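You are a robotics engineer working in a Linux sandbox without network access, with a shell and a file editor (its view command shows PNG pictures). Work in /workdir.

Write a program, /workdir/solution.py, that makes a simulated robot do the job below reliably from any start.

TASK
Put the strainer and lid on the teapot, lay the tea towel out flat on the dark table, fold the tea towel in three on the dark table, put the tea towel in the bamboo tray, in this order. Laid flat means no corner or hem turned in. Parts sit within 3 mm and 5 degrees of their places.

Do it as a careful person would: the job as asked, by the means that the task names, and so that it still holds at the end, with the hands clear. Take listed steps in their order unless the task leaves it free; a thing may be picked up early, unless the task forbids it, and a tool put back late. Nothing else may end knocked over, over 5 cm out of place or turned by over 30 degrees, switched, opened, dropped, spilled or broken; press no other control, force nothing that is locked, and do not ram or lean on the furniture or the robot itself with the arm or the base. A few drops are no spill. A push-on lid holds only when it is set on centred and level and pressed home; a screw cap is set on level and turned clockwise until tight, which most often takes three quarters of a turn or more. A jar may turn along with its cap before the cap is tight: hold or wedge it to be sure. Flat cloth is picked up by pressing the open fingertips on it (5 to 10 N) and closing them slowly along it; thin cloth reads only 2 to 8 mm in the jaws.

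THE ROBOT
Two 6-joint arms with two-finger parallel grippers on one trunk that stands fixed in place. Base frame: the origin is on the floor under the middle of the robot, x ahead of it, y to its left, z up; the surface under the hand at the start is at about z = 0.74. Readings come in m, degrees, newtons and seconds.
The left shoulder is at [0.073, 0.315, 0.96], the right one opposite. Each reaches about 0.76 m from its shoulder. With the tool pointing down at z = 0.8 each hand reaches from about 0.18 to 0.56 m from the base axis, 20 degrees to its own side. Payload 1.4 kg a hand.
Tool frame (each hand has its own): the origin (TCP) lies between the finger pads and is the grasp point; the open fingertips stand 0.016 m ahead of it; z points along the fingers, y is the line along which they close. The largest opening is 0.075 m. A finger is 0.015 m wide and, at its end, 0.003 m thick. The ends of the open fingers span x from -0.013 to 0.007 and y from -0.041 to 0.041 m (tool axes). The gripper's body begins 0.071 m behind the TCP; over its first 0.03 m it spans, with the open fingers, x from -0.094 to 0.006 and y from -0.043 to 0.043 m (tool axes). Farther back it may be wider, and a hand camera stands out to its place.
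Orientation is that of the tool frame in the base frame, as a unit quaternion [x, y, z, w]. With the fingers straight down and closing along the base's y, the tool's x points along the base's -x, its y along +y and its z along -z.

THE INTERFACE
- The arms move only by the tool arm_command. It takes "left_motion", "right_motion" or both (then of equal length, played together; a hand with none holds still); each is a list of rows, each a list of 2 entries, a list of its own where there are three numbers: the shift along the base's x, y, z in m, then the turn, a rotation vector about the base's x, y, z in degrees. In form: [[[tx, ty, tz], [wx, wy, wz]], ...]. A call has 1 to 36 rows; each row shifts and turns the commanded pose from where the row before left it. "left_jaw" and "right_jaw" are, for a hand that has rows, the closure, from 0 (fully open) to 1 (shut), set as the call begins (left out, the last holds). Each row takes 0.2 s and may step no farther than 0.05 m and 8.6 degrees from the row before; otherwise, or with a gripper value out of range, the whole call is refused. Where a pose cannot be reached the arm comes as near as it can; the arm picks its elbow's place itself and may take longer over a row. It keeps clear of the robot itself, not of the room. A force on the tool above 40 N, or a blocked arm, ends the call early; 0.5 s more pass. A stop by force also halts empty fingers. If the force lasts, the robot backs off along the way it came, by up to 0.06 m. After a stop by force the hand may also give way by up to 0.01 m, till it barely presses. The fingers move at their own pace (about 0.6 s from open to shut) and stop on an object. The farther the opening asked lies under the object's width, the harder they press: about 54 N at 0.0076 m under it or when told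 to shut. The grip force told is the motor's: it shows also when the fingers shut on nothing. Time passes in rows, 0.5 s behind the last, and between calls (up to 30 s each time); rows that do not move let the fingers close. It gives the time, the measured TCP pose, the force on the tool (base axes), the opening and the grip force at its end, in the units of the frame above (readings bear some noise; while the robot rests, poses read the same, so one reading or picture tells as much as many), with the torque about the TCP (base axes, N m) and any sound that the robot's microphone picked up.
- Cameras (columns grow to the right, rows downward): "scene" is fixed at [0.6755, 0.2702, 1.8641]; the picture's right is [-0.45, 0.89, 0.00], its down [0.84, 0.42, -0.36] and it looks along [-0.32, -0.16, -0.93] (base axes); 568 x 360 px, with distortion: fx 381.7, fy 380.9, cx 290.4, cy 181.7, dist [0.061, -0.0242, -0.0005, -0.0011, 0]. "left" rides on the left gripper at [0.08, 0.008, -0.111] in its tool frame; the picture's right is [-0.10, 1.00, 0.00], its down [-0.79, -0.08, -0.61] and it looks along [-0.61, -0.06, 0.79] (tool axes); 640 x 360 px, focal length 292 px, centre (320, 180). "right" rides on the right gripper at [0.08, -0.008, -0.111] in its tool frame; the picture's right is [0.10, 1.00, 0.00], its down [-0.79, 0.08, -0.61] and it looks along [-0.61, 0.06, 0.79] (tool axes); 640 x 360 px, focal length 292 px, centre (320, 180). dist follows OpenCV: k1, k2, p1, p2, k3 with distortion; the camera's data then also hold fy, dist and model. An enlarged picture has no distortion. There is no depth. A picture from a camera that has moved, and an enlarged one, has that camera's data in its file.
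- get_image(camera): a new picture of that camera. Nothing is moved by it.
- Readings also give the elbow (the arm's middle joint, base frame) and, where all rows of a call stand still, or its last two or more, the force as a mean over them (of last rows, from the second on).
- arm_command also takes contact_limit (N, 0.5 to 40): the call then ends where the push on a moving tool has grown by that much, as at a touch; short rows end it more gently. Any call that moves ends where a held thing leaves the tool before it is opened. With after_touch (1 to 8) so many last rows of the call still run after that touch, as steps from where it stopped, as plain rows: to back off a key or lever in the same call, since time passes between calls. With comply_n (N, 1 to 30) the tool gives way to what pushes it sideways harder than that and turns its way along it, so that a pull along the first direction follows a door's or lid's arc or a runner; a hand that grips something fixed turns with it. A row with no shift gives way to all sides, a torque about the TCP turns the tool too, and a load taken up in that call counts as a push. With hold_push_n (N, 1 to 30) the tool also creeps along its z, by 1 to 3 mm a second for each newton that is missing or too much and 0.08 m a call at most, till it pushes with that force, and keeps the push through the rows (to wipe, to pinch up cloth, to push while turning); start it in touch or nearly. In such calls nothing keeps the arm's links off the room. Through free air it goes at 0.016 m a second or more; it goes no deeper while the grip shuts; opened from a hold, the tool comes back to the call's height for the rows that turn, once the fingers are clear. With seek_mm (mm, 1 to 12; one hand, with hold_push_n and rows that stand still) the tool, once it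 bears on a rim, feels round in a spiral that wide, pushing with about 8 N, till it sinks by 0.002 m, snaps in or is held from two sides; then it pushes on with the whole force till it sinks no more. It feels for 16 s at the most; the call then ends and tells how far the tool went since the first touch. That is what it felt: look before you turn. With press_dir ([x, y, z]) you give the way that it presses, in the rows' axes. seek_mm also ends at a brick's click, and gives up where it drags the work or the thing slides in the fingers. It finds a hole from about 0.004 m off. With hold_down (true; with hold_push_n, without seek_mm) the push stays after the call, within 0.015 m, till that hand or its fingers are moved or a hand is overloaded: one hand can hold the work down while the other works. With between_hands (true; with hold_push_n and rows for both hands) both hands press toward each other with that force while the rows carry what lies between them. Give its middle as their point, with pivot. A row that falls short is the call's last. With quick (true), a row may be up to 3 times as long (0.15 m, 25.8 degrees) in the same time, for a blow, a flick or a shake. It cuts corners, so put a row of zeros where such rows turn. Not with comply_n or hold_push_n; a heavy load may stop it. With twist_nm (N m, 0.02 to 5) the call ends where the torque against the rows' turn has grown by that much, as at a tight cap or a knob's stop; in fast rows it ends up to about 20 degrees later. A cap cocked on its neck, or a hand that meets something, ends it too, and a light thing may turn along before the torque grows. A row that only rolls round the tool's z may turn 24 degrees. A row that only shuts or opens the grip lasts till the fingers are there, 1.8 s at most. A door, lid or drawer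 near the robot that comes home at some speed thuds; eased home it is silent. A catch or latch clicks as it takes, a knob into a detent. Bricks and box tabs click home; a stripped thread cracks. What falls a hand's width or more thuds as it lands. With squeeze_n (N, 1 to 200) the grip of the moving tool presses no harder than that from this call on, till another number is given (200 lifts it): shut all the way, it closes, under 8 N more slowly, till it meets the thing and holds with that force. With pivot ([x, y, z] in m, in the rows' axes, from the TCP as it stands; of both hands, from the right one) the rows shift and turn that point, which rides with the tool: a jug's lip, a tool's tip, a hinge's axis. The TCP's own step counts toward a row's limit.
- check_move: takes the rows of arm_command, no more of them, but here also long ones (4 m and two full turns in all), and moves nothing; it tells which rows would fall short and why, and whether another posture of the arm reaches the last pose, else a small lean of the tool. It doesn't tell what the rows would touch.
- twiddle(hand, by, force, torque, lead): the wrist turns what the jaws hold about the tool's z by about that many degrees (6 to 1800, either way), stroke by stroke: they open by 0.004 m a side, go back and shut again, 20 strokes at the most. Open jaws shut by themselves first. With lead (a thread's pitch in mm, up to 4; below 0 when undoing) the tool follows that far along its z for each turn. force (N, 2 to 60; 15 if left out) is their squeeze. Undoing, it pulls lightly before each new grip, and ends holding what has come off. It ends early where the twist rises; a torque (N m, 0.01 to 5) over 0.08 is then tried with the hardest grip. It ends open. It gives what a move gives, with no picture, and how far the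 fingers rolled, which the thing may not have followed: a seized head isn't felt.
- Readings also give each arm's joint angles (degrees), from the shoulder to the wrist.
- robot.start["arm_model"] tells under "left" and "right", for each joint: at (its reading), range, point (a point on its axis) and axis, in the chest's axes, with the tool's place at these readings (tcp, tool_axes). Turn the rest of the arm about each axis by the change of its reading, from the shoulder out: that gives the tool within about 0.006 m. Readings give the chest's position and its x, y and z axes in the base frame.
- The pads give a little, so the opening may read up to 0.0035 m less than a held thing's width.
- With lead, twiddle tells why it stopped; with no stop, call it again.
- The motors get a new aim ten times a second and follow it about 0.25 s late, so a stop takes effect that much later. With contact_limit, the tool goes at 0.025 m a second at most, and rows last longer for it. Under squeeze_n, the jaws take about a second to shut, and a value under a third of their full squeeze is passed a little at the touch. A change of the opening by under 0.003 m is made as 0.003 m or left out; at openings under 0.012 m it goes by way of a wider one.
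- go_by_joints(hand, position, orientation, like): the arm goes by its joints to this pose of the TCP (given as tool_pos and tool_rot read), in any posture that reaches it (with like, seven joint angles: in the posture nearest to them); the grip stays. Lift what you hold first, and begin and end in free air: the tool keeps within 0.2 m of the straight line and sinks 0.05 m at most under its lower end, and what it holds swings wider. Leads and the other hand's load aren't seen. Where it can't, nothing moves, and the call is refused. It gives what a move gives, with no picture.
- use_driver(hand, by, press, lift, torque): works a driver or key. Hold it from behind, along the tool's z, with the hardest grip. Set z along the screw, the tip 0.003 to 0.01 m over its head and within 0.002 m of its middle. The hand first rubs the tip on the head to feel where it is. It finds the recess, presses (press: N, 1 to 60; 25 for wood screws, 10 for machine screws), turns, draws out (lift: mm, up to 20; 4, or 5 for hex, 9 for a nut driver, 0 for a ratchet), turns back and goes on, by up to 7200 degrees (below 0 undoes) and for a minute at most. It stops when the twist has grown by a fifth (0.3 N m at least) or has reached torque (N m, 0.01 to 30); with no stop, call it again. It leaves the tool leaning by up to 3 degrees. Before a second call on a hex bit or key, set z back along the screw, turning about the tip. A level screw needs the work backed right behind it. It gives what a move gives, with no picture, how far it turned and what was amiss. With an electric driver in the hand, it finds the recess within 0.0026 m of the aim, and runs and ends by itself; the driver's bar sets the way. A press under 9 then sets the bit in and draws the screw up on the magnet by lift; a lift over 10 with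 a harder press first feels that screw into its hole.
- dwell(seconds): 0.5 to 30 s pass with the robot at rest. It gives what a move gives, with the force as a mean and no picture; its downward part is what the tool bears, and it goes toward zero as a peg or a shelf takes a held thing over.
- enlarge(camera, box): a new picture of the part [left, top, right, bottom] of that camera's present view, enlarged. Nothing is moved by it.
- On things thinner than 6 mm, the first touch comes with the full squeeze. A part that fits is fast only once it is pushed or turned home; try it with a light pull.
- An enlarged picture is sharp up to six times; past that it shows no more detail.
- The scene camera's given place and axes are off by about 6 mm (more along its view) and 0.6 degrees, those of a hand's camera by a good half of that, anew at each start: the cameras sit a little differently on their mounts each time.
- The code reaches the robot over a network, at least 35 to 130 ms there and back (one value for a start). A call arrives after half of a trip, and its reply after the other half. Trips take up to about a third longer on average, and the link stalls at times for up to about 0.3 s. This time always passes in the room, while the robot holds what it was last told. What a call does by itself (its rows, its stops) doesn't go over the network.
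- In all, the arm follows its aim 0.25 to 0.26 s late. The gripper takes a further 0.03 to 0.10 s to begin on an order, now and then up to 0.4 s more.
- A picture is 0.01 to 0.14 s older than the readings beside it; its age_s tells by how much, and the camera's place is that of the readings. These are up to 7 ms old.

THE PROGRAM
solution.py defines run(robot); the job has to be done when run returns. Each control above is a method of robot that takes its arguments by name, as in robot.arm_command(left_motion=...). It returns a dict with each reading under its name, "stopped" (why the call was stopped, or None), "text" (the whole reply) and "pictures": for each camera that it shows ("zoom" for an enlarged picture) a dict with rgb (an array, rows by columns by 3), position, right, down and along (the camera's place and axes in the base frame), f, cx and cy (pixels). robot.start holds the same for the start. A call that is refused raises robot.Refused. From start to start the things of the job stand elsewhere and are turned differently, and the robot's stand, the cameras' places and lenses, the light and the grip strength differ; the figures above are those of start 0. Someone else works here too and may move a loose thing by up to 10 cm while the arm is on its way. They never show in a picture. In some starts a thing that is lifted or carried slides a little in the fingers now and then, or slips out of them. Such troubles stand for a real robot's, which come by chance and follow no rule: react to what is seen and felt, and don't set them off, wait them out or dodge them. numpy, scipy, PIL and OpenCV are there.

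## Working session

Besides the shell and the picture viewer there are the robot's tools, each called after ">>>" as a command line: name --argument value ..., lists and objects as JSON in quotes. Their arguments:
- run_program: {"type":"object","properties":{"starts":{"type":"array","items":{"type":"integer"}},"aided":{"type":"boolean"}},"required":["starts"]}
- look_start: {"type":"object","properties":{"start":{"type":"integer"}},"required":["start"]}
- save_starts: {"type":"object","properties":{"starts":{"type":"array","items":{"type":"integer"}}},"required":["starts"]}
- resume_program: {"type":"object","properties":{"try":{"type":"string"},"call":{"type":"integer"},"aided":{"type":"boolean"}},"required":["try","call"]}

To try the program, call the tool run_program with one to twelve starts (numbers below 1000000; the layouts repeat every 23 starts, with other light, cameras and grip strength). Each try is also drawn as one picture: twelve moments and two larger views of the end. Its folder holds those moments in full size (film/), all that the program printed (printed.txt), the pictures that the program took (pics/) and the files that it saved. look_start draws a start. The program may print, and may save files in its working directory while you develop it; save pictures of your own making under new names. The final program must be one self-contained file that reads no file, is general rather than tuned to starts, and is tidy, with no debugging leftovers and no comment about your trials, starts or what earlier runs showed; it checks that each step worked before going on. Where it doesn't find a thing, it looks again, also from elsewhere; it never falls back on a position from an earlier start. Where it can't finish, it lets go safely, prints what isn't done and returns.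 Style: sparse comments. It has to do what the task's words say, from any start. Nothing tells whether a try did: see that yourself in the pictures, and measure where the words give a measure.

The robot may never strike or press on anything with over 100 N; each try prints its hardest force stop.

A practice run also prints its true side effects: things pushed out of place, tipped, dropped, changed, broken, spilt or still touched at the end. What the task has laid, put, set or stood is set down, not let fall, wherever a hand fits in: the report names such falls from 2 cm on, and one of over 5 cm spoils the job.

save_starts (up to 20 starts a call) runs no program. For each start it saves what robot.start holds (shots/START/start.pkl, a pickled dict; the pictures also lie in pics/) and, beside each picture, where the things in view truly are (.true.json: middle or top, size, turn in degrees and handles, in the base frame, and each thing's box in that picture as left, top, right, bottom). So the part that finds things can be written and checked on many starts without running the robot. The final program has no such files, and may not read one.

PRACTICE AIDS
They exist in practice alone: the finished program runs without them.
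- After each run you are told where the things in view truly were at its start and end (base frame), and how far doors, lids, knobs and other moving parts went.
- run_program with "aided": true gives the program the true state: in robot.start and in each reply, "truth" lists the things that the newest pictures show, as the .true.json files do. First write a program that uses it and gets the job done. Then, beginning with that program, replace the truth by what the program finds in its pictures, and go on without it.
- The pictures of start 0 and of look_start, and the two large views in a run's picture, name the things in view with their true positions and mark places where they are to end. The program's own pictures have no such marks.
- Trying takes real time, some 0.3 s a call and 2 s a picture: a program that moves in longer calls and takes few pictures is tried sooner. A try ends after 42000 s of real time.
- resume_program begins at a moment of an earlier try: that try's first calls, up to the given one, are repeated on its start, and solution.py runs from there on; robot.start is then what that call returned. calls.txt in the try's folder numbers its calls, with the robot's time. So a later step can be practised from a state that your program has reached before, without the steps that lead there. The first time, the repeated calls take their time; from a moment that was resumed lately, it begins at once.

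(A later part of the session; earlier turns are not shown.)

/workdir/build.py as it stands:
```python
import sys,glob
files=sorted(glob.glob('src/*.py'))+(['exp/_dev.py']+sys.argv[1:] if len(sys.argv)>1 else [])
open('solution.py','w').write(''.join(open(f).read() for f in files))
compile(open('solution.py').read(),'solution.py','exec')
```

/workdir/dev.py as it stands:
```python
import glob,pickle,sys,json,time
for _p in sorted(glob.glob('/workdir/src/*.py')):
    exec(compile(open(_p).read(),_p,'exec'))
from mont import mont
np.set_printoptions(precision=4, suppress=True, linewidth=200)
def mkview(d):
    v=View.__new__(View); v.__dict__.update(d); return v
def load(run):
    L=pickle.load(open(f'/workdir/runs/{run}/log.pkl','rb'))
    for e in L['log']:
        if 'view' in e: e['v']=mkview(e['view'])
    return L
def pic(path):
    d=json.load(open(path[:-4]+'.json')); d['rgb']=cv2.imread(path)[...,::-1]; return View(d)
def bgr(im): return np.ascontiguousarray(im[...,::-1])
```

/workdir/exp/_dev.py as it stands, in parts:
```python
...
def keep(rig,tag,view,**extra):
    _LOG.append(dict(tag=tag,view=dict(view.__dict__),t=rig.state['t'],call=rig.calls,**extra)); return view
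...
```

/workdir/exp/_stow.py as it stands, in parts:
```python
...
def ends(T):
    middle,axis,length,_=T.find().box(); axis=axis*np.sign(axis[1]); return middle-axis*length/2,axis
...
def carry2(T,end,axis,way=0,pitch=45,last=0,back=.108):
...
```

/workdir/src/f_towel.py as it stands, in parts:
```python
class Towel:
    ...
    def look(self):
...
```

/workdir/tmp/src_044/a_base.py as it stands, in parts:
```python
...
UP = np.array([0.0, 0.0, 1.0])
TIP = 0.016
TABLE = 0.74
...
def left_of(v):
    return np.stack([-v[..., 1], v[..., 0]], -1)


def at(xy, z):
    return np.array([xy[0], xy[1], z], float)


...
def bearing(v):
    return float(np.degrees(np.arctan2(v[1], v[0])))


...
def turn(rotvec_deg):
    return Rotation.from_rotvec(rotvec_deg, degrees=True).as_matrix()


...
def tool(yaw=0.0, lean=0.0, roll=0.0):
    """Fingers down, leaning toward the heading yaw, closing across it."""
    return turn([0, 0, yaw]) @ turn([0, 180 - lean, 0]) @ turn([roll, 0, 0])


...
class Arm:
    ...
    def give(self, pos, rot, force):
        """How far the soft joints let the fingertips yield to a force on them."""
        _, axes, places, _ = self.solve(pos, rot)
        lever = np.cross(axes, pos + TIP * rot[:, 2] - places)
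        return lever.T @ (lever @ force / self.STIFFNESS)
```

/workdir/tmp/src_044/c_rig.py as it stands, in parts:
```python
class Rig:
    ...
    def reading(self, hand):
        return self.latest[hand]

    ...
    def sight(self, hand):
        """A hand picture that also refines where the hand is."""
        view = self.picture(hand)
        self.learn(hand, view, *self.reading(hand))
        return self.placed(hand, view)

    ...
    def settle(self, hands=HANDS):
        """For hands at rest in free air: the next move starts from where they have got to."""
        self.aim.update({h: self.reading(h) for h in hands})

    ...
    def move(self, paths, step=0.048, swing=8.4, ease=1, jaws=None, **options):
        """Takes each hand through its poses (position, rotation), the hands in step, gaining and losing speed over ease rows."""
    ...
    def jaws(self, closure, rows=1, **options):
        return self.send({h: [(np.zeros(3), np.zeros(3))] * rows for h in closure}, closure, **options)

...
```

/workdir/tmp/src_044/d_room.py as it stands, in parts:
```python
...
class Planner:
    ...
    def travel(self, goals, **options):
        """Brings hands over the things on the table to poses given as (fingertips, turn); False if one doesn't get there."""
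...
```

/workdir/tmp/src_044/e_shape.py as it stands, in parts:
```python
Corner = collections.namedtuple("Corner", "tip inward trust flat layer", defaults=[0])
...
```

```bash
cd /workdir; cat exp/_res.py exp/_stow.py exp/e28.py; cat t114.py; cat t112.py; sed -n 272,292p src/f_towel.py
```

```text
import os as _os, glob as _glob
def resumed(robot,run):
    L=_pk.load(open(f'/workdir/runs/{run}/log.pkl','rb')); start=dict(L['start']); start['pictures']=_pk.load(open(f'/workdir/shots/{run[9:]}/start.pkl','rb'))['pictures']
    class P:
        def __getattr__(s,n): return start if n=='start' else getattr(robot,n)
    rig=Rig(P()); rig.call('dwell',seconds=0.5); rig.settle()
    room=Room(); room.__dict__.update([e for e in L['log'] if 'room' in e][0]['room']); planner=Planner(rig,room)
    f=sorted(_glob.glob(f'/workdir/runs/*{run[3:]}/cal.pkl'))
    if f:
        c=_pk.load(open(f[0],'rb')); rig.mount=c['mount']; rig.ground.__dict__.update(c['ground'])
        for h in HANDS: rig.drift[h].__dict__.update(c[h])
    else:
        rig.rise(); rig.calibrate()
        c=dict(mount=rig.mount,ground=dict(grain=rig.ground.grain),**{h:{k:v for k,v in rig.drift[h].__dict__.items() if k!='arm'} for h in HANDS})
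        _pk.dump(c,open('cal.pkl','wb'))
    return rig,room,planner,Towel(rig,room,planner)
def job(jobs,first):
    """by the number of finished tries from number first on"""
    k=len({f.split('/')[-2][:3] for f in _glob.glob('/workdir/runs/*/log.pkl') if int(f.split('/')[-2][:3])>=first})
    print('JOB',k,jobs[k%len(jobs)],_time.strftime('%H:%M:%S')); return jobs[k%len(jobs)]
for _n in ('scoop','nudge'): _trace(Towel,_n)
def corners(T,tag):
    r=T.rig.call('get_image',camera='scene'); t=truth(T.rig,'tea towel',r)
    if t: print('  CORNERS',tag,'z',T.rig.rot('right')[:,2].round(2),((np.array(t['own_corners'])-T.rig.tip('right'))*1000).round().astype(int).tolist())
def ends(T):
    middle,axis,length,_=T.find().box(); axis=axis*np.sign(axis[1]); return middle-axis*length/2,axis
def grab(T,end,axis,inset,angle,closure):
    T.ways=lambda pick,h:[(end+inset*axis,heading(bearing(axis)+angle),closure)]
    ok=T.pinch({'right':Corner(end,axis,1,False)}); del T.ways
    return ok
def scoop2(T,end,axis,tilts=(45,45,45),force=1,side=0,depth=.035,back=.014,across=0,first=0.0,closure=.2):
    rig,hand=T.rig,'right'; level=tool(bearing(axis)-90); end=end+side*left_of(axis)
    def pose(along,z,tilt,s=0):
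        rot=turn(at(-tilt*left_of(axis),0))@level
        pos=at(end+along*axis+s*left_of(axis),TABLE+z)+rot@[0,(0.003+.0375*(1-closure))*np.sign(rot[2,1]),-TIP]
        return pos-rig.arms[hand].give(pos,rot,UP*force*(z<0)),rot
    t=tilts[0]; pos,rot=pose(-back,0.09,t)
    T.planner.travel({hand:(pos+TIP*rot[:,2],rot)},jaws={hand:closure}); rig.sight(hand)
    rig.move({hand:[pose(-back,0.026,t)]},step=0.04); rig.settle([hand])
    rig.move({hand:[pose(-back,0,t),pose(-back,-0.006,t)]},step=0.008)
    low=-0.006-np.clip(0.007-(rig.reading(hand)[0][2]-rig.aim[hand][0][2]),0,0.006)
    rig.move({hand:[pose(-back,low,t),pose(first,low,tilts[1]),pose(depth,low,tilts[2],across)]},step=0.005,swing=3,hold_push_n=force,press_dir=[0,0,-1])
    keep(rig,'handopen',rig.look(hand,[160,90,480,270]))
    rig.jaws({hand:1},rows=2); rig.settle([hand])
    T.grips,T.corners={hand:level},{hand:Corner(end,axis,1,False)}
def hold(T,spot,axis):
    spots={'left':(spot,left_of(axis),0.1)}; rots=T.planner.grips(spots)[0]; T.corners={'left':Corner(spot,axis,1,False)}
    T.planner.travel({'left':(at(spot,T.HOVER),rots['left'])},jaws={'left':.1}); T.rig.sight('left'); T.press(spots,rots)
def unhold(T):
    T.rig.settle(['left']); T.rig.shift({'left':.04*UP}); T.planner.park(['left'])
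def carry_in(T,end,axis,pinched=False,pitch=45,lat=0,start=.32,back=.108):
    centre,trail,_=T.room.tray; top,spot=end+0.09*axis+[0.03,0],centre-back*trail
    T.snap('pinched')
    T.sweep({'right':end},axis,[(0.06,0.06)],T.pitched(axis,40*(not pinched)),step=0.02); keep(T.rig,'handlift',T.rig.look('right')); corners(T,'lift')
    T.sweep({'right':end},axis,[(0.07,0.2)],T.pitched(axis,15),step=0.035)
    T.carry({'right':[at(top,TABLE+0.33)]},T.pitched(unit(top-T.rig.arms['right'].base),pitch),step=0.035)
    def pts(way): return {'right':[at(spot+a*trail+lat*s*left_of(trail),TABLE+z) for a,z,s in way]}
    T.carry(pts([(start,.315,1)]),T.pitched(trail,pitch))
    T.rig.call('dwell',seconds=0.8); T.snap('hung'); corners(T,'hung')
    T.carry(pts([(start,.275,1),(.24,.22,.3),(.12,.125,0),(.04,.045,0),(0,.011,0)]),T.pitched(trail,0),step=.03)
    T.release() if pinched else T.slide_out(trail,0.02,0.7)
def test(robot):
    J,f,v=job(JOBS,FIRST); rig,room,planner,T=resumed(robot,J); rig.jaws({'left':0},squeeze_n=200)
    globals()[f](T,**v); T.find()
run=guarded(test)
def pinch0(T,inset,closure,angle=0):
    end,axis=ends(T)
    if grab(T,end,axis,inset,angle,closure): carry_in(T,end,axis,True,back=.14-inset)
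def ridge(T,closure=.5,inset=.012,**k):
    end,axis=ends(T)
    if grab(T,end,axis,inset,90,closure): T.release()
    plain(T,**k)
def plain(T,held=0,lay={},**k):
    end,axis=ends(T)
    if held: hold(T,end+held*axis,axis)
    scoop2(T,end,axis,**k)
    if held: unhold(T)
    carry_in(T,end,axis,**lay)
def scoop3(T,end,axis,path,air=(),force=2,back=.014,closure=.2,tilt=8):
    rig,hand=T.rig,'right'; level=tool(bearing(axis)-90)
    def pose(along,z,tilt):
        rot=turn(at(-tilt*left_of(axis),0))@level
        pos=at(end+along*axis,TABLE+z)+rot@[0,(0.003+.0375*(1-closure))*np.sign(rot[2,1]),-TIP]
        return pos-rig.arms[hand].give(pos,rot,UP*force*(z<0)),rot
    t=tilt; pos,rot=pose(-back,0.09,t)
    T.planner.travel({hand:(pos+TIP*rot[:,2],rot)},jaws={hand:closure}); rig.sight(hand)
    rig.move({hand:[pose(-back,0.026,t)]},step=0.04); rig.settle([hand])
    rig.move({hand:[pose(-back,0,t),pose(-back,-0.006,t)]},step=0.008)
    low=-0.006-np.clip(0.007-(rig.reading(hand)[0][2]-rig.aim[hand][0][2]),0,0.006)
    rig.move({hand:[pose(-back,low,t)]+[pose(a,low,t) for a,t in path]},step=0.005,swing=4,hold_push_n=force,press_dir=[0,0,-1])
    if air: rig.move({hand:[pose(a,z,t) for a,z,t in air]},step=0.005,swing=4)
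    keep(rig,'handopen',rig.look(hand,[160,90,480,270]))
    rig.jaws({hand:1},rows=2); rig.settle([hand])
    T.grips,T.corners={hand:level},{hand:Corner(end,axis,1,False)}
WAYS=[[(.32,.275),(.24,.22),(.12,.125),(.04,.045),(0,.011)],[(.32,.275),(.24,.22),(.1,.14),(-.012,.08),(-.008,.04),(0,.011)],[(.32,.275),(.24,.22),(.1,.15),(-.025,.09),(-.02,.055),(.008,.011)]]
def carry2(T,end,axis,way=0,pitch=45,last=0,back=.108):
    centre,trail,_=T.room.tray; top,spots=end+0.09*axis+[0.03,0],{'right':centre-back*trail}
    T.snap('pinched')
    T.sweep({'right':end},axis,[(0.03,0.08),(0.07,0.2)],T.pitched(axis,15),step=0.035); keep(T.rig,'handlift',T.rig.look('right'))
    T.carry({'right':[at(top,TABLE+0.33)]},T.pitched(unit(top-T.rig.arms['right'].base),pitch),step=0.035)
    T.sweep(spots,trail,[(.32,.315)],T.pitched(trail,pitch))
    T.rig.call('dwell',seconds=0.8); T.snap('hung'); corners(T,'hung')
    T.sweep(spots,trail,WAYS[way],T.pitched(trail,last),step=.03); corners(T,'hlaid')
    T.slide_out(trail,0.02,0.7)
def third(T,path,lay={},**k):
    end,axis=ends(T); scoop3(T,end,axis,path,**k); carry2(T,end,axis,**lay)
FIRST=56; S='044_start397'
JOBS=[(S,'third',dict(path=[(.012,12),(.035,45)],lay=dict(way=1))),
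 (S,'third',dict(path=[(.008,12),(.012,60),(.04,60)],lay=dict(way=1))),
 (S,'third',dict(path=[(.014,12)],air=[(.02,.004,35),(.026,.01,60),(.045,.006,60)],lay=dict(way=1))),
 (S,'third',dict(path=[(.012,15),(.035,45)],tilt=15,lay=dict(way=2))),
 (S,'third',dict(path=[(.008,12),(.012,45),(.028,45)],lay=dict(way=2))),
 (S,'third',dict(path=[(.012,12),(.03,30)],lay=dict(way=2,last=20)))]
# resumed stow experiments: strip, open, pinched, lifted, result
from dev import *
import glob
rows=[]
for run in sorted(glob.glob('runs/*_start*')):
    if not int(sys.argv[1])<=int(run[5:8])<=int(sys.argv[2]): continue
    print('==',run[5:],*[l.rstrip()[:170] for l in open(run+'/log.txt') if l.startswith(('JOB','  CORNERS h','    SHUT','Traceback')) or 'Error' in l or 'Mishap' in l],sep='\n')
    L=load(run[5:])['log']; last=lambda t:([x for x in L if x['tag']==t] or [None])[-1]
    looks=[x for x in L if x['tag']=='look']; t=looks[-1].get('truth')
    if t: print('  open',t['lies_open'],((np.array(t['own_corners'])-t['centre'])*1000).round().astype(int).tolist())
    ims=[cv2.resize(np.ascontiguousarray(bgr(x['v'].rgb)),(320,190),interpolation=cv2.INTER_AREA) if x else np.zeros((190,320,3),np.uint8) for x in (looks[-2] if len(looks)>1 else None,last('handopen'),last('handpinched'),last('handlift'),looks[-1])]
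    cv2.putText(ims[0],run[5:8],(3,16),0,0.6,(0,255,255),2); rows.append(np.hstack(ims))
cv2.imwrite('tmp/m.png',np.vstack(rows))
# travel of the finger in each scoop
import glob,re,sys,numpy as np
def vec(l,k): return np.array(re.search(k+r'=\[(.*?)\]',l)[1].split(),float)
R=[]
for run in sorted(sum((glob.glob(f'runs/{r}_start*') for r in sys.argv[1].split(',')),[])):
    try: L=open(run+'/log.txt').read().split('\n'); M=open(run+'/moves.txt').read().split('\n')[:-1]
    except: continue
    ts=[float(re.search(r't=(\S+)',m)[1]) for m in M]; k=0
    for i,l in enumerate(L):
        if l.startswith('[pinched]'):
            t=float(re.search(r't=(\S+)',l)[1]); w=float(l.split('w=')[-1])
            j=max(j for j,x in enumerate(ts) if x<=t+.5 and 'w=%.1f/'%w in M[j])
            a=max(q for q in range(j-8,j) if vec(M[q],'tip')[2]>.77)
            ms=M[a:j+1]
            if len(sys.argv)>2 and run.endswith(sys.argv[2]): print(*ms,sep='\n'); print()
            p0=vec(M[a+1],'tip'); p1=vec(M[j-1],'tip'); p2=vec(M[j],'tip')
            k+=1
            R.append((run[5:],k,w,(p1-p0)[1]*1000,(p2-p0)[1]*1000,vec(M[j-1],'F')[2],vec(M[j-1],'lag'),vec(M[a+1],'z')[1],j-a))
for r in sorted(R,key=lambda r:r[3]): print('%s try%d w=%.1f dy=%.0f %.0f F=%.0f lag=%s tilt0=%.1f n=%d'%r)

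    def sweep(self, spots, trail, way, ends, **options):
        """Carries the cloth through points given by distance along the trail and height."""
        self.carry({h: [at(p + trail * a, TABLE + z) for a, z in way] for h, p in spots.items()}, ends, **options)

    def lay(self, spots, trail, length, drag, ends, floor=0.0):
        """Lowers hanging cloth while drawing it along, and lets go."""
        floor = max(floor, 0.016 * any(self.room.off_tray(p) < 0.025 for p in spots.values()))
        self.sweep(spots, trail, [(length + drag, length + 0.03 + floor)], ends)
        self.rig.call("dwell", seconds=0.8)
        way = np.array([(length + drag - 0.08, length - 0.03), (drag + 0.07, 0.07), (0.03, 0.04), (0, 0.008)])
        self.sweep(spots, trail, way + [0, floor], ends, step=0.04)
        self.release()

    def hang(self, middle, trail, apart, ends):
        """Lifts the towel clear of the table between the hands, and returns its span."""
        across = left_of(trail) * np.sign(trail[0])
        self.carry({h: [at(self.rig.tip(h), TABLE + 0.1)] + [at(middle + SIDE[h] * apart / 2 * across, TABLE + z) for z in (0.36, 0.44)]
                    for h in HANDS}, ends, ease=3)
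        return self.stretch()
```

```bash
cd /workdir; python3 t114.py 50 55
```

```text
==
050_start397
JOB 0 ('044_start397', 'pinch0', {'inset': 0.027, 'closure': 0.5}) 20:18:10
    SHUT r z=0.737 F=8 lean=1 open=37 w=3.7 (27, 0, 0.5, False)
  CORNERS hung z [ 0.75 -0.11 -0.66] [[44, 8, -310], [28, 37, -196], [-39, 43, -18], [51, -3, -262]]
  open 0.36 [[177, 25, 36], [-4, 39, -8], [-158, 85, -4], [126, 36, 2]]
==
051_start397
JOB 1 ('044_start397', 'ridge', {}) 20:20:11
    SHUT r z=0.739 F=10 lean=2 open=37 w=2.0 (12, 90, 0.5, False)
    SHUT r z=0.759 F=5 lean=44 open=60 w=4.0 (12, 90, 0.5, False)
  CORNERS hung z [ 0.8  -0.07 -0.6 ] [[10, -82, -238], [3, -25, -52], [-38, 28, -20], [55, 25, -238]]
  open 0.32 [[151, -65, -5], [-77, -5, -2], [-148, 59, 11], [145, 49, 5]]
==
052_start397
JOB 2 ('044_start397', 'plain', {'tilts': (8, 12, 45), 'first': 0.012, 'force': 2}) 20:22:43
    SHUT r z=0.759 F=7 lean=44 open=60 w=3.7
  CORNERS hung z [ 0.76 -0.1  -0.65] [[26, -71, -253], [-19, -26, -64], [-43, 46, 2], [39, 30, -247]]
  open 0.33 [[151, -52, -4], [-103, -17, -4], [-147, 57, 17], [146, 60, 2]]
==
053_start397
JOB 3 ('044_start397', 'plain', {'held': 0.1, 'tilts': (8, 12, 45), 'first': 0.012, 'force': 2}) 20:24:52
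    SHUT r z=0.904 F=1 lean=15 open=60 w=0.0
  CORNERS hung z [ 0.76 -0.11 -0.65] [[-106, 571, -313], [-102, 277, -313], [-231, 286, -289], [-242, 572, -305]]
  open 0.35 [[68, 144, -3], [72, -150, -3], [-57, -141, 21], [-68, 145, 5]]
==
054_start397
JOB 4 ('044_start397', 'plain', {'held': 0.11, 'side': 0.062, 'across': -0.055, 'first': 0.015}) 20:26:13
    SHUT r z=0.761 F=4 lean=44 open=60 w=3.3
  CORNERS hung z [ 0.76 -0.11 -0.64] [[23, -48, -267], [-46, -26, -46], [-27, 36, 26], [30, 67, -247]]
  open 0.33 [[153, -48, -3], [-98, -23, -3], [-140, 34, 34], [139, 86, 3]]
==
055_start397
JOB 5 ('044_start397', 'plain', {'tilts': (65, 65, 60), 'force': 2}) 20:29:21
    SHUT r z=0.765 F=7 lean=61 open=60 w=1.9
  CORNERS hung z [ 0.8  -0.05 -0.59] [[18, 101, -303], [26, 41, -207], [-37, 49, -15], [47, 16, -284]]
  open 0.4 [[184, 94, -9], [25, 63, 5], [-169, 79, -1], [116, 45, 15]]
```

View /workdir/tmp/m.png

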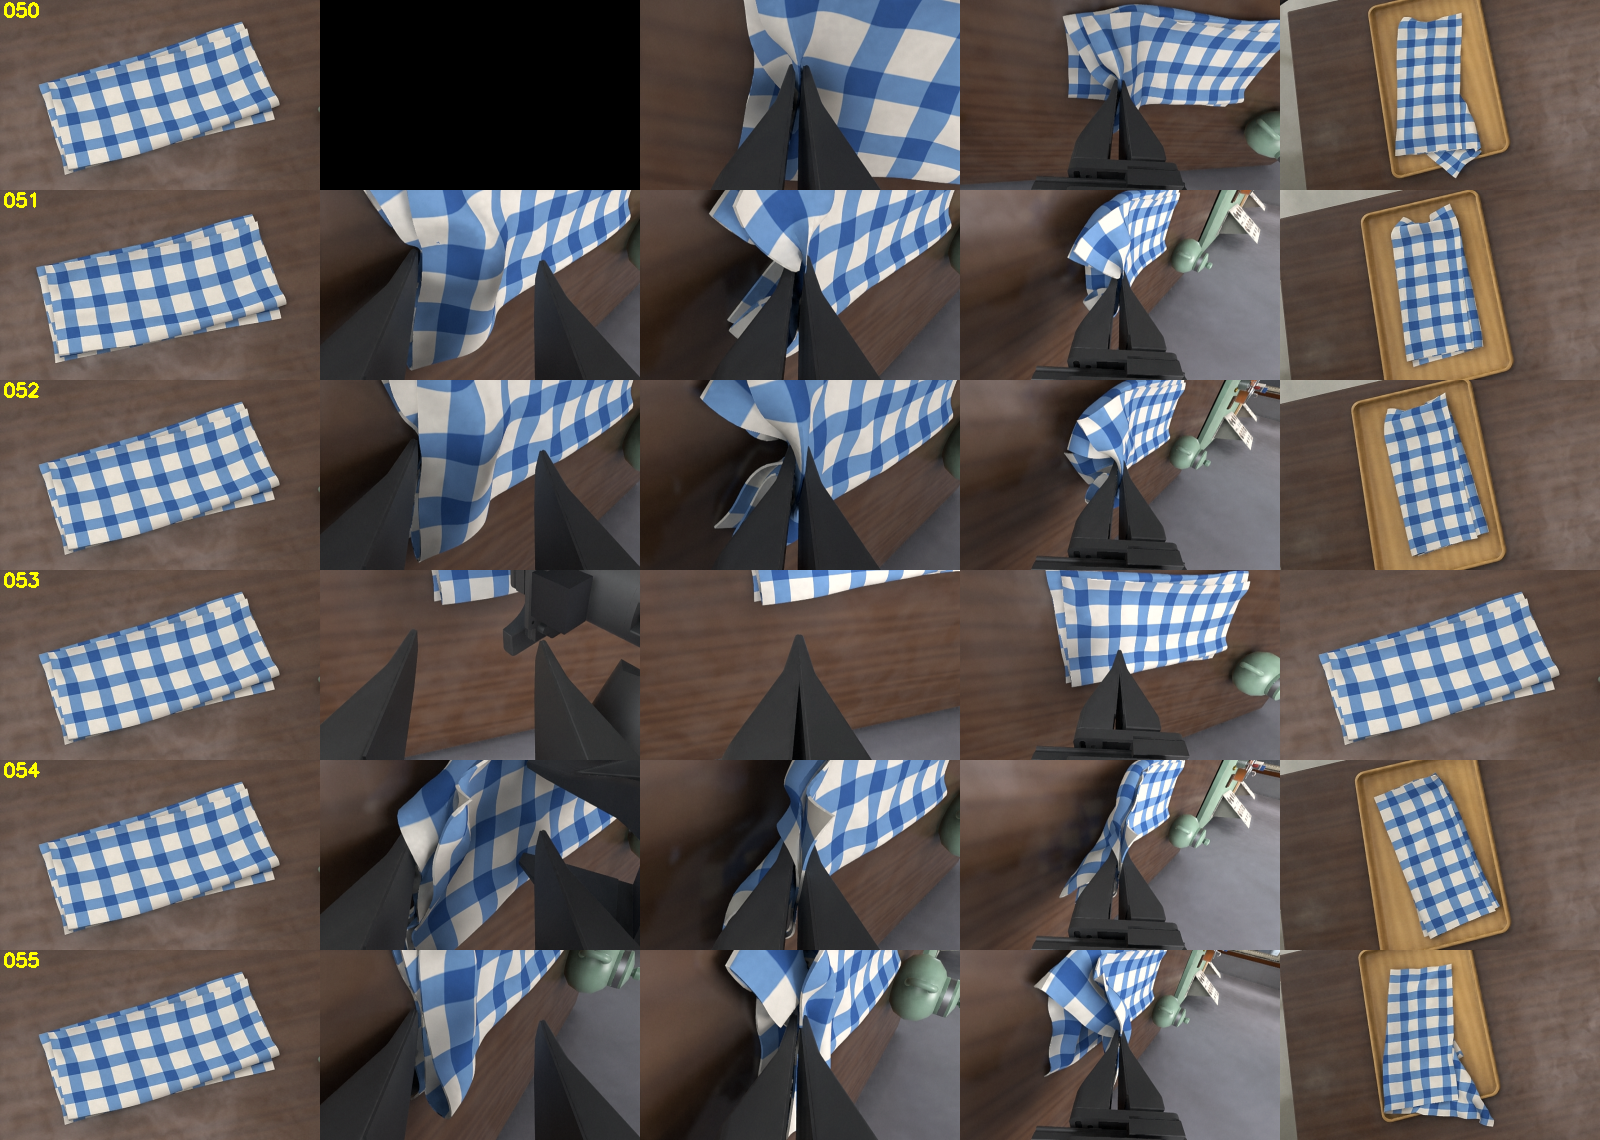

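```bash
cd /workdir; cat > exp/e29.py <<'EOF'
def scoop4(T,end,axis,depth=.02,final=5,force=6,closure=.4,tilt=45,back=.014,more=0,push=1):
    rig,hand=T.rig,'right'; level=tool(bearing(axis)-90)
    def pose(along,z,tilt,f=push):
        rot=turn(at(-tilt*left_of(axis),0))@level
        pos=at(end+along*axis,TABLE+z)+rot@[0,(0.003+.0375*(1-closure))*np.sign(rot[2,1]),-TIP]
        return pos-rig.arms[hand].give(pos,rot,UP*f*(z<0)),rot
    t=tilt; pos,rot=pose(-back,0.09,t)
    T.planner.travel({hand:(pos+TIP*rot[:,2],rot)},jaws={hand:closure}); rig.sight(hand)
    rig.move({hand:[pose(-back,0.026,t)]},step=0.04); rig.settle([hand])
    rig.move({hand:[pose(-back,0,t),pose(-back,-0.006,t)]},step=0.008)
    low=-0.006-np.clip(0.007-(rig.reading(hand)[0][2]-rig.aim[hand][0][2]),0,0.006)
    rig.move({hand:[pose(-back,low,t),pose(depth,low,t)]},step=0.005,swing=4,hold_push_n=push,press_dir=[0,0,-1])
    rig.move({hand:[pose(depth+more,low,final,force/2),pose(depth+more,low,final,force)]},step=0.008,swing=5)
    keep(rig,'handopen',rig.look(hand,[160,90,480,270]))
    rig.jaws({hand:1},rows=2); rig.settle([hand])
    T.grips,T.corners={hand:level},{hand:Corner(end,axis,1,False)}
def fourth(T,lay={},**k):
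    end,axis=ends(T); scoop4(T,end,axis,**k); carry2(T,end,axis,**lay)
FIRST=62; S='044_start397'
JOBS=[(S,'fourth',dict()),
 (S,'fourth',dict(final=12)),
 (S,'fourth',dict(depth=.012,final=7,closure=.5)),
 (S,'fourth',dict(depth=.03,final=5,closure=.55))]
EOF
python3 build.py exp/_res.py exp/_stow.py exp/e29.py; ls runs | tail -3
```

```text
059_start397
060_start397
061_start397
```

>>> resume_program --try "runs/044_start397" --call 141 --aided true

```text
start 397: the program ran to its end; ended at 248 s after 29 calls; force stops 0; side effects: none; picture: runs/062_start397/film.png
truly, at the start (base frame, m): teapot middle [0.551, 0.25, 0.778], turned -115.0 degrees; tea strainer middle [0.41, 0.204, 0.77], turned -121.0 degrees; teapot lid middle [0.278, 0.028, 0.757], turned -2.0 degrees; tea towel middle [0.39, -0.185, 0.761], its own corners [[0.338, -0.085, 0.741], [0.353, -0.181, 0.741], [0.499, -0.245, 0.741], [0.372, -0.233, 0.783]], 18% lying open; dark table top [0.485, -0.1, 0.74], turned -90.0 degrees; towel tray top [0.41, -0.46, 0.746], turned -90.0 degrees; bamboo tray middle [0.41, -0.46, 0.751], turned -90.0 degrees
truly, at the end (base frame, m): teapot middle [0.551, 0.25, 0.778], turned -115.0 degrees; tea strainer middle [0.551, 0.249, 0.796], turned -111.0 degrees; teapot lid middle [0.551, 0.249, 0.836], turned 19.0 degrees; tea towel middle [0.396, -0.455, 0.75], its own corners [[0.545, -0.519, 0.747], [0.252, -0.504, 0.747], [0.25, -0.393, 0.767], [0.544, -0.397, 0.76]], 34% lying open; dark table top [0.485, -0.1, 0.74], turned -90.0 degrees; towel tray top [0.41, -0.46, 0.746], turned -90.0 degrees; bamboo tray middle [0.41, -0.46, 0.751], turned -90.0 degrees
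```

>>> resume_program --try "runs/044_start397" --call 141 --aided true

```text
start 397: the program ran to its end; ended at 247 s after 29 calls; force stops 0; side effects: none; picture: runs/063_start397/film.png
truly, at the start (base frame, m): teapot middle [0.551, 0.25, 0.778], turned -115.0 degrees; tea strainer middle [0.41, 0.204, 0.77], turned -121.0 degrees; teapot lid middle [0.278, 0.028, 0.757], turned -2.0 degrees; tea towel middle [0.39, -0.185, 0.761], its own corners [[0.338, -0.085, 0.741], [0.353, -0.181, 0.741], [0.499, -0.245, 0.741], [0.372, -0.233, 0.783]], 18% lying open; dark table top [0.485, -0.1, 0.74], turned -90.0 degrees; towel tray top [0.41, -0.46, 0.746], turned -90.0 degrees; bamboo tray middle [0.41, -0.46, 0.751], turned -90.0 degrees
truly, at the end (base frame, m): teapot middle [0.551, 0.25, 0.778], turned -115.0 degrees; tea strainer middle [0.551, 0.249, 0.796], turned -111.0 degrees; teapot lid middle [0.551, 0.249, 0.836], turned 19.0 degrees; tea towel middle [0.399, -0.468, 0.75], its own corners [[0.545, -0.535, 0.747], [0.262, -0.523, 0.747], [0.26, -0.391, 0.764], [0.552, -0.43, 0.753]], 34% lying open; dark table top [0.485, -0.1, 0.74], turned -90.0 degrees; towel tray top [0.41, -0.46, 0.746], turned -90.0 degrees; bamboo tray middle [0.41, -0.46, 0.751], turned -90.0 degrees
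```

>>> resume_program --try "runs/044_start397" --call 141 --aided true

```text
start 397: the program ran to its end; ended at 246 s after 29 calls; force stops 0; side effects: none; picture: runs/064_start397/film.png
truly, at the start (base frame, m): teapot middle [0.551, 0.25, 0.778], turned -115.0 degrees; tea strainer middle [0.41, 0.204, 0.77], turned -121.0 degrees; teapot lid middle [0.278, 0.028, 0.757], turned -2.0 degrees; tea towel middle [0.39, -0.185, 0.761], its own corners [[0.338, -0.085, 0.741], [0.353, -0.181, 0.741], [0.499, -0.245, 0.741], [0.372, -0.233, 0.783]], 18% lying open; dark table top [0.485, -0.1, 0.74], turned -90.0 degrees; towel tray top [0.41, -0.46, 0.746], turned -90.0 degrees; bamboo tray middle [0.41, -0.46, 0.751], turned -90.0 degrees
truly, at the end (base frame, m): teapot middle [0.551, 0.25, 0.778], turned -115.0 degrees; tea strainer middle [0.551, 0.249, 0.796], turned -111.0 degrees; teapot lid middle [0.551, 0.249, 0.836], turned 19.0 degrees; tea towel middle [0.423, -0.453, 0.754], its own corners [[0.576, -0.353, 0.761], [0.376, -0.42, 0.747], [0.281, -0.385, 0.752], [0.563, -0.45, 0.749]], 36% lying open; dark table top [0.485, -0.1, 0.74], turned -90.0 degrees; towel tray top [0.41, -0.46, 0.746], turned -90.0 degrees; bamboo tray middle [0.41, -0.46, 0.751], turned -90.0 degrees
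```

>>> resume_program --try "runs/044_start397" --call 141 --aided true

```text
start 397: the program ran to its end; ended at 248 s after 29 calls; force stops 1, the hardest at 44 N; side effects: none; picture: runs/065_start397/film.png
truly, at the start (base frame, m): teapot middle [0.551, 0.25, 0.778], turned -115.0 degrees; tea strainer middle [0.41, 0.204, 0.77], turned -121.0 degrees; teapot lid middle [0.278, 0.028, 0.757], turned -2.0 degrees; tea towel middle [0.39, -0.185, 0.761], its own corners [[0.338, -0.085, 0.741], [0.353, -0.181, 0.741], [0.499, -0.245, 0.741], [0.372, -0.233, 0.783]], 18% lying open; dark table top [0.485, -0.1, 0.74], turned -90.0 degrees; towel tray top [0.41, -0.46, 0.746], turned -90.0 degrees; bamboo tray middle [0.41, -0.46, 0.751], turned -90.0 degrees
truly, at the end (base frame, m): teapot middle [0.551, 0.25, 0.778], turned -115.0 degrees; tea strainer middle [0.551, 0.249, 0.796], turned -111.0 degrees; teapot lid middle [0.551, 0.249, 0.836], turned 19.0 degrees; tea towel middle [0.406, -0.459, 0.751], its own corners [[0.552, -0.524, 0.747], [0.313, -0.518, 0.748], [0.264, -0.399, 0.777], [0.551, -0.408, 0.757]], 34% lying open; dark table top [0.485, -0.1, 0.74], turned -90.0 degrees; towel tray top [0.41, -0.46, 0.746], turned -90.0 degrees; bamboo tray middle [0.41, -0.46, 0.751], turned -90.0 degrees
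```

```bash
cd /workdir; python3 t114.py 62 65
```

```text
==
062_start397
JOB 0 ('044_start397', 'fourth', {}) 20:51:23
    SHUT r z=0.738 F=9 lean=6 open=45 w=4.2
  CORNERS hung z [ 0.75 -0.07 -0.66] [[7, -77, -249], [-10, -38, -23], [-46, 50, 2], [35, 34, -249]]
  CORNERS hlaid z [ 0.07  0.05 -1.  ] [[262, -62, 2], [-22, -37, 2], [-20, 48, 46], [260, 60, 15]]
  open 0.34 [[149, -64, -3], [-144, -49, -3], [-146, 62, 17], [148, 58, 10]]
==
063_start397
JOB 1 ('044_start397', 'fourth', {'final': 12}) 20:53:10
    SHUT r z=0.741 F=9 lean=13 open=45 w=4.8
  CORNERS hung z [ 0.73 -0.08 -0.68] [[8, -89, -245], [0, -57, -18], [-39, 53, -10], [35, 13, -248]]
  CORNERS hlaid z [ 0.03  0.03 -1.  ] [[260, -77, 1], [-11, -64, 1], [-21, 54, 23], [267, 29, 6]]
  open 0.34 [[146, -67, -3], [-137, -55, -3], [-139, 77, 14], [153, 38, 3]]
==
064_start397
JOB 2 ('044_start397', 'fourth', {'depth': 0.012, 'final': 7, 'closure': 0.5}) 20:54:49
    SHUT r z=0.738 F=8 lean=8 open=37 w=2.9
  CORNERS hung z [ 0.74 -0.08 -0.66] [[-14, 122, -273], [-60, 43, -143], [-29, 62, 8], [9, 24, -264]]
  CORNERS hlaid z [ 0.06  0.04 -1.  ] [[280, 103, 18], [85, 33, 1], [13, 58, 43], [275, 5, 2]]
  open 0.36 [[153, 100, 7], [-47, 33, -7], [-142, 68, -2], [140, 3, -5]]
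==
065_start397
JOB 3 ('044_start397', 'fourth', {'depth': 0.03, 'final': 5, 'closure': 0.55}) 20:56:17
    SHUT r z=0.738 F=9 lean=7 open=33 w=9.9
  CORNERS hung z [ 0.74 -0.08 -0.67] [[7, -84, -244], [2, -61, -18], [-42, 48, 9], [33, 19, -245]]
  CORNERS hlaid z [ 0.07  0.03 -1.  ] [[256, -69, -1], [14, -64, -1], [-10, 43, 54], [256, 47, 9]]
  open 0.34 [[146, -65, -4], [-93, -59, -3], [-142, 60, 26], [145, 51, 6]]
```

View /workdir/tmp/m.png

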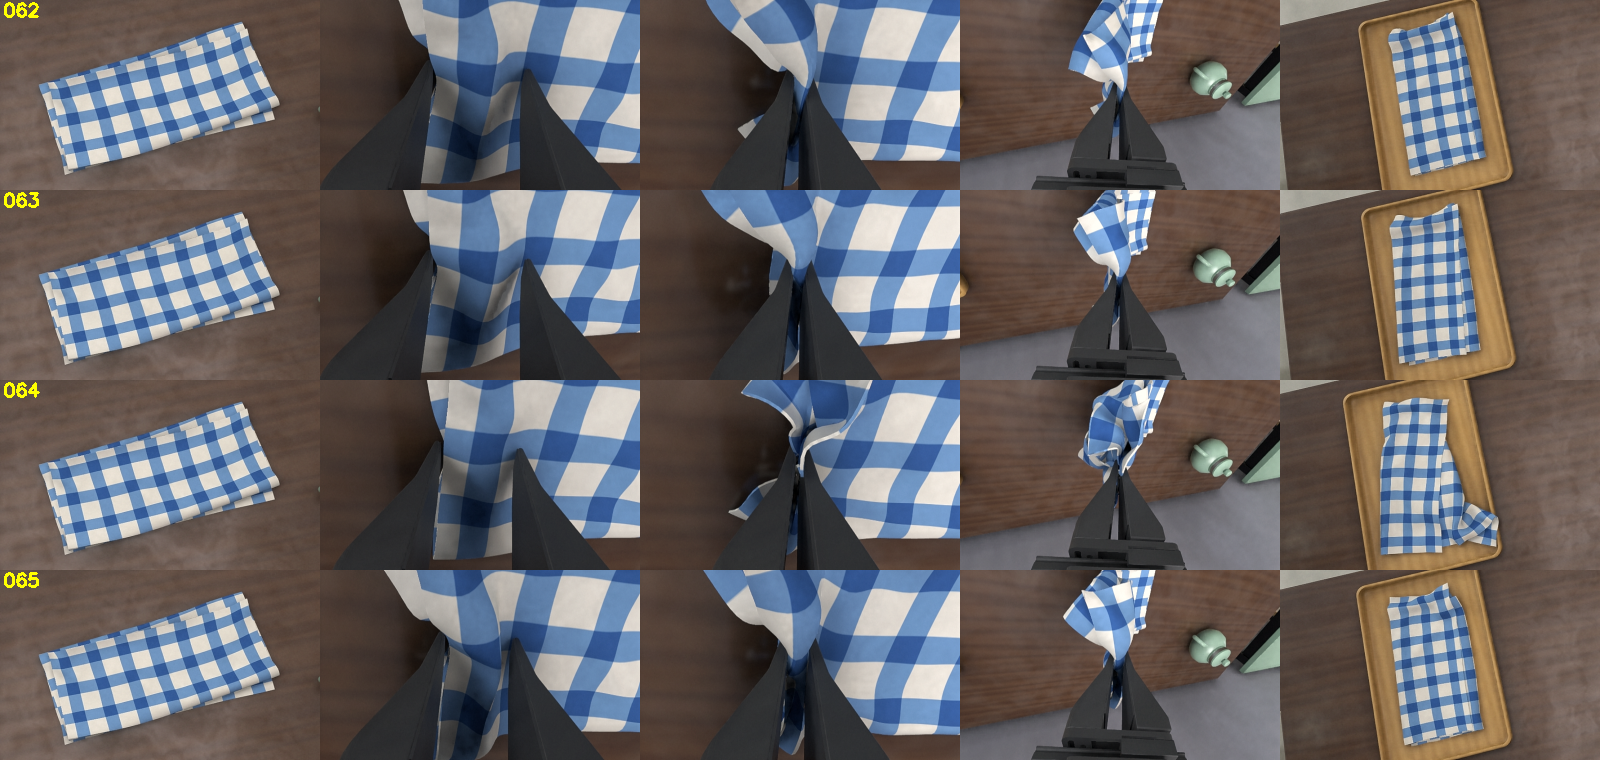

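```bash
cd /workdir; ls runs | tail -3
for r in 062 063 065; do echo == $r; tail -n 22 runs/${r}_start397/moves.txt | cut -c1-170; done
```

```text
063_start397
064_start397
065_start397
== 062
2 t=215 n=1 | l tip=[0.184 0.538 0.969] lag=[0. 0. 0.] z=[ 0.  0. -1.] F=[-1. -3. -1.] w=75.0/0 
5 t=219 n=12 | r tip=[ 0.445 -0.169  0.848] lag=[-0.  1.  0.] z=[-0.   0.7 -0.7] F=[-10.   1.   0.] w=45.4/0 
7 t=221 n=2 | r tip=[ 0.449 -0.169  0.783] lag=[-3.  1.  1.] z=[-0.   0.7 -0.7] F=[ 0. -0.  1.] w=45.4/0 
8 t=223 n=5 | r tip=[ 0.443 -0.167  0.755] lag=[ 1. -2. -6.] z=[-0.   0.7 -0.7] F=[-2.  0.  4.] w=45.3/0 
9 t=225 n=7 | r tip=[ 0.45  -0.147  0.755] lag=[-7. 12. -7.] z=[-0.   0.7 -0.7] F=[-2. -6.  8.] w=45.3/0 
10 t=227 n=10 | r tip=[ 0.447 -0.127  0.738] lag=[-11.  -3. -18.] z=[ 0.   0.1 -1. ] F=[5. 0. 9.] w=45.4/0 
12 t=229 n=2 | r tip=[ 0.448 -0.127  0.737] lag=[-11.  -4. -18.] z=[ 0.   0.1 -1. ] F=[ 1. -1.  8.] w=4.2/57 
15 t=231 n=6 | r tip=[ 0.428 -0.106  0.913] lag=[13.  4. 27.] z=[ 0.1  0.3 -0.9] F=[-7. -2. -3.] w=4.2/57 
17 t=233 n=5 | r tip=[ 0.457 -0.085  1.043] lag=[13.  4. 27.] z=[ 0.4  0.4 -0.8] F=[-3. -2. -3.] w=4.1/57 
18 t=235 n=9 | r tip=[ 0.599 -0.453  1.031] lag=[17.  0. 24.] z=[ 0.7 -0.1 -0.7] F=[-1.  1.  1.] w=4.1/57 
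22 t=241 n=15 | r tip=[ 0.304 -0.454  0.745] lag=[-6.  5.  6.] z=[ 0.1  0.1 -1. ] F=[ 3. -0. 14.] w=4.0/57 
24 t=243 n=1 | r tip=[ 0.298 -0.454  0.744] lag=[-0.  5.  7.] z=[ 0.   0.1 -1. ] F=[ 2. -1. 10.] w=20.3/1 
25 t=244 n=3 | r tip=[ 0.285 -0.456  0.745] lag=[-7.  3.  4.] z=[ 0.1  0.  -1. ] F=[ 2. -1.  8.] w=20.9/2 
26 t=246 n=3 | r tip=[ 0.263 -0.447  0.782] lag=[14. -6. 17.] z=[-0.   0.1 -1. ] F=[ 2. -2. -2.] w=20.8/0 
27 t=248 n=6 | r tip=[ 0.174 -0.534  0.957] lag=[12. -5. 13.] z=[-0. -0. -1.] F=[-2.  7. -3.] w=20.8/0 
== 063
2 t=215 n=1 | l tip=[0.184 0.538 0.969] lag=[0. 0. 0.] z=[ 0.  0. -1.] F=[-1. -3. -1.] w=75.0/0 
5 t=219 n=12 | r tip=[ 0.446 -0.168  0.847] lag=[-1.  1.  1.] z=[-0.   0.7 -0.7] F=[-10.   2.   1.] w=45.4/0 
7 t=221 n=2 | r tip=[ 0.448 -0.168  0.785] lag=[-3.  1. -1.] z=[-0.   0.7 -0.7] F=[ 1. -1.  2.] w=45.4/0 
8 t=222 n=5 | r tip=[ 0.444 -0.167  0.754] lag=[ 0. -1. -5.] z=[-0.   0.7 -0.7] F=[ 2. -1.  4.] w=45.3/0 
9 t=225 n=8 | r tip=[ 0.45  -0.147  0.754] lag=[-7. 12. -7.] z=[-0.   0.7 -0.7] F=[ 3. -6.  6.] w=45.3/0 
10 t=227 n=8 | r tip=[ 0.447 -0.128  0.741] lag=[-11.  -4. -19.] z=[ 0.   0.2 -1. ] F=[ 5. -0.  9.] w=45.3/0 
12 t=229 n=2 | r tip=[ 0.442 -0.123  0.738] lag=[ -7.  -9. -16.] z=[ 0.   0.2 -1. ] F=[ 1. -1.  7.] w=4.8/57 
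15 t=231 n=6 | r tip=[ 0.433 -0.109  0.916] lag=[ 9.  7. 24.] z=[ 0.1  0.3 -0.9] F=[-0. -1. -3.] w=4.5/57 
17 t=233 n=5 | r tip=[ 0.462 -0.089  1.046] lag=[ 9.  8. 24.] z=[ 0.5  0.4 -0.8] F=[8. 2. 4.] w=4.5/57 
18 t=235 n=9 | r tip=[ 0.603 -0.458  1.033] lag=[13.  5. 22.] z=[ 0.7 -0.1 -0.7] F=[-4.  2.  0.] w=4.4/57 
22 t=241 n=15 | r tip=[ 0.305 -0.458  0.746] lag=[-9.  9.  5.] z=[ 0.  0. -1.] F=[ 4. -2. 12.] w=4.2/56 
24 t=242 n=1 | r tip=[ 0.3   -0.459  0.745] lag=[-3. 10.  6.] z=[ 0.  0. -1.] F=[ 3. -1.  9.] w=22.3/0 
25 t=243 n=3 | r tip=[ 0.287 -0.461  0.745] lag=[-7.  2.  4.] z=[ 0.  0. -1.] F=[ 5. -1.  6.] w=22.1/0 
26 t=244 n=3 | r tip=[ 0.267 -0.452  0.783] lag=[12. -6. 16.] z=[-0.  0. -1.] F=[ 1.  1. -2.] w=22.2/0 
27 t=246 n=6 | r tip=[ 0.175 -0.534  0.959] lag=[11. -5. 11.] z=[-0. -0. -1.] F=[-1.  5. -3.] w=22.2/0 
== 065
2 t=215 n=1 | l tip=[0.184 0.538 0.969] lag=[0. 0. 0.] z=[ 0.  0. -1.] F=[-1. -3. -1.] w=75.0/0 
5 t=219 n=12 | r tip=[ 0.446 -0.172  0.842] lag=[-0.  1.  2.] z=[-0.   0.7 -0.7] F=[ 4. -2. -0.] w=33.4/0 
7 t=221 n=2 | r tip=[ 0.449 -0.173  0.781] lag=[-3.  1. -1.] z=[-0.   0.7 -0.7] F=[-0. -1.  2.] w=33.4/0 
8 t=222 n=5 | r tip=[ 0.444 -0.17   0.751] lag=[ 0. -2. -5.] z=[-0.   0.7 -0.7] F=[-7.  0.  5.] w=33.3/0 
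9 t=225 n=10 | r tip=[ 0.451 -0.139  0.751] lag=[-8. 11. -8.] z=[-0.   0.7 -0.7] F=[ 3. -4.  5.] w=33.4/0 
10 t=228 n=10 | r tip=[ 0.447 -0.122  0.738] lag=[-11.  -5. -20.] z=[ 0.   0.1 -1. ] F=[ 2. -1.  9.] w=33.3/0 
12 t=230 n=2 | r tip=[ 0.446 -0.121  0.738] lag=[-10.  -5. -19.] z=[ 0.   0.1 -1. ] F=[-1. -2.  8.] w=9.9/52 
15 t=232 n=6 | r tip=[ 0.43  -0.107  0.914] lag=[11.  5. 26.] z=[ 0.1  0.4 -0.9] F=[ 1. -1. -2.] w=9.9/51 
17 t=234 n=5 | r tip=[ 0.459 -0.086  1.043] lag=[12.  4. 26.] z=[ 0.4  0.4 -0.8] F=[-4. -2. -4.] w=9.9/51 
18 t=236 n=9 | r tip=[ 0.601 -0.453  1.031] lag=[15. -0. 23.] z=[ 0.7 -0.1 -0.7] F=[ 2. -2.  1.] w=4.4/57 
22 t=242 n=15 | r tip=[ 0.307 -0.455  0.748] lag=[-10.   6.   2.] z=[ 0.1  0.  -1. ] F=[ 5. -1. 11.] w=4.3/56 
24 t=242 n=1 | r tip=[ 0.304 -0.454  0.748] lag=[-6.  5.  3.] z=[ 0.1  0.1 -1. ] F=[ 1.  1. 12.] w=22.3/0 STOP stopped in row 1 (right hand): the force on the tool passed
25 t=244 n=3 | r tip=[ 0.285 -0.453  0.748] lag=[-2.  0.  4.] z=[ 0.1  0.1 -1. ] F=[ 6. -3. -3.] w=22.4/0 
26 t=245 n=3 | r tip=[ 0.283 -0.453  0.796] lag=[ 1. -1.  5.] z=[ 0.1  0.1 -1. ] F=[-3.  4. -0.] w=22.3/0 
27 t=247 n=6 | r tip=[ 0.187 -0.539  0.969] lag=[-0.  0.  1.] z=[ 0. -0. -1.] F=[ 3. -4.  2.] w=22.3/0 
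```

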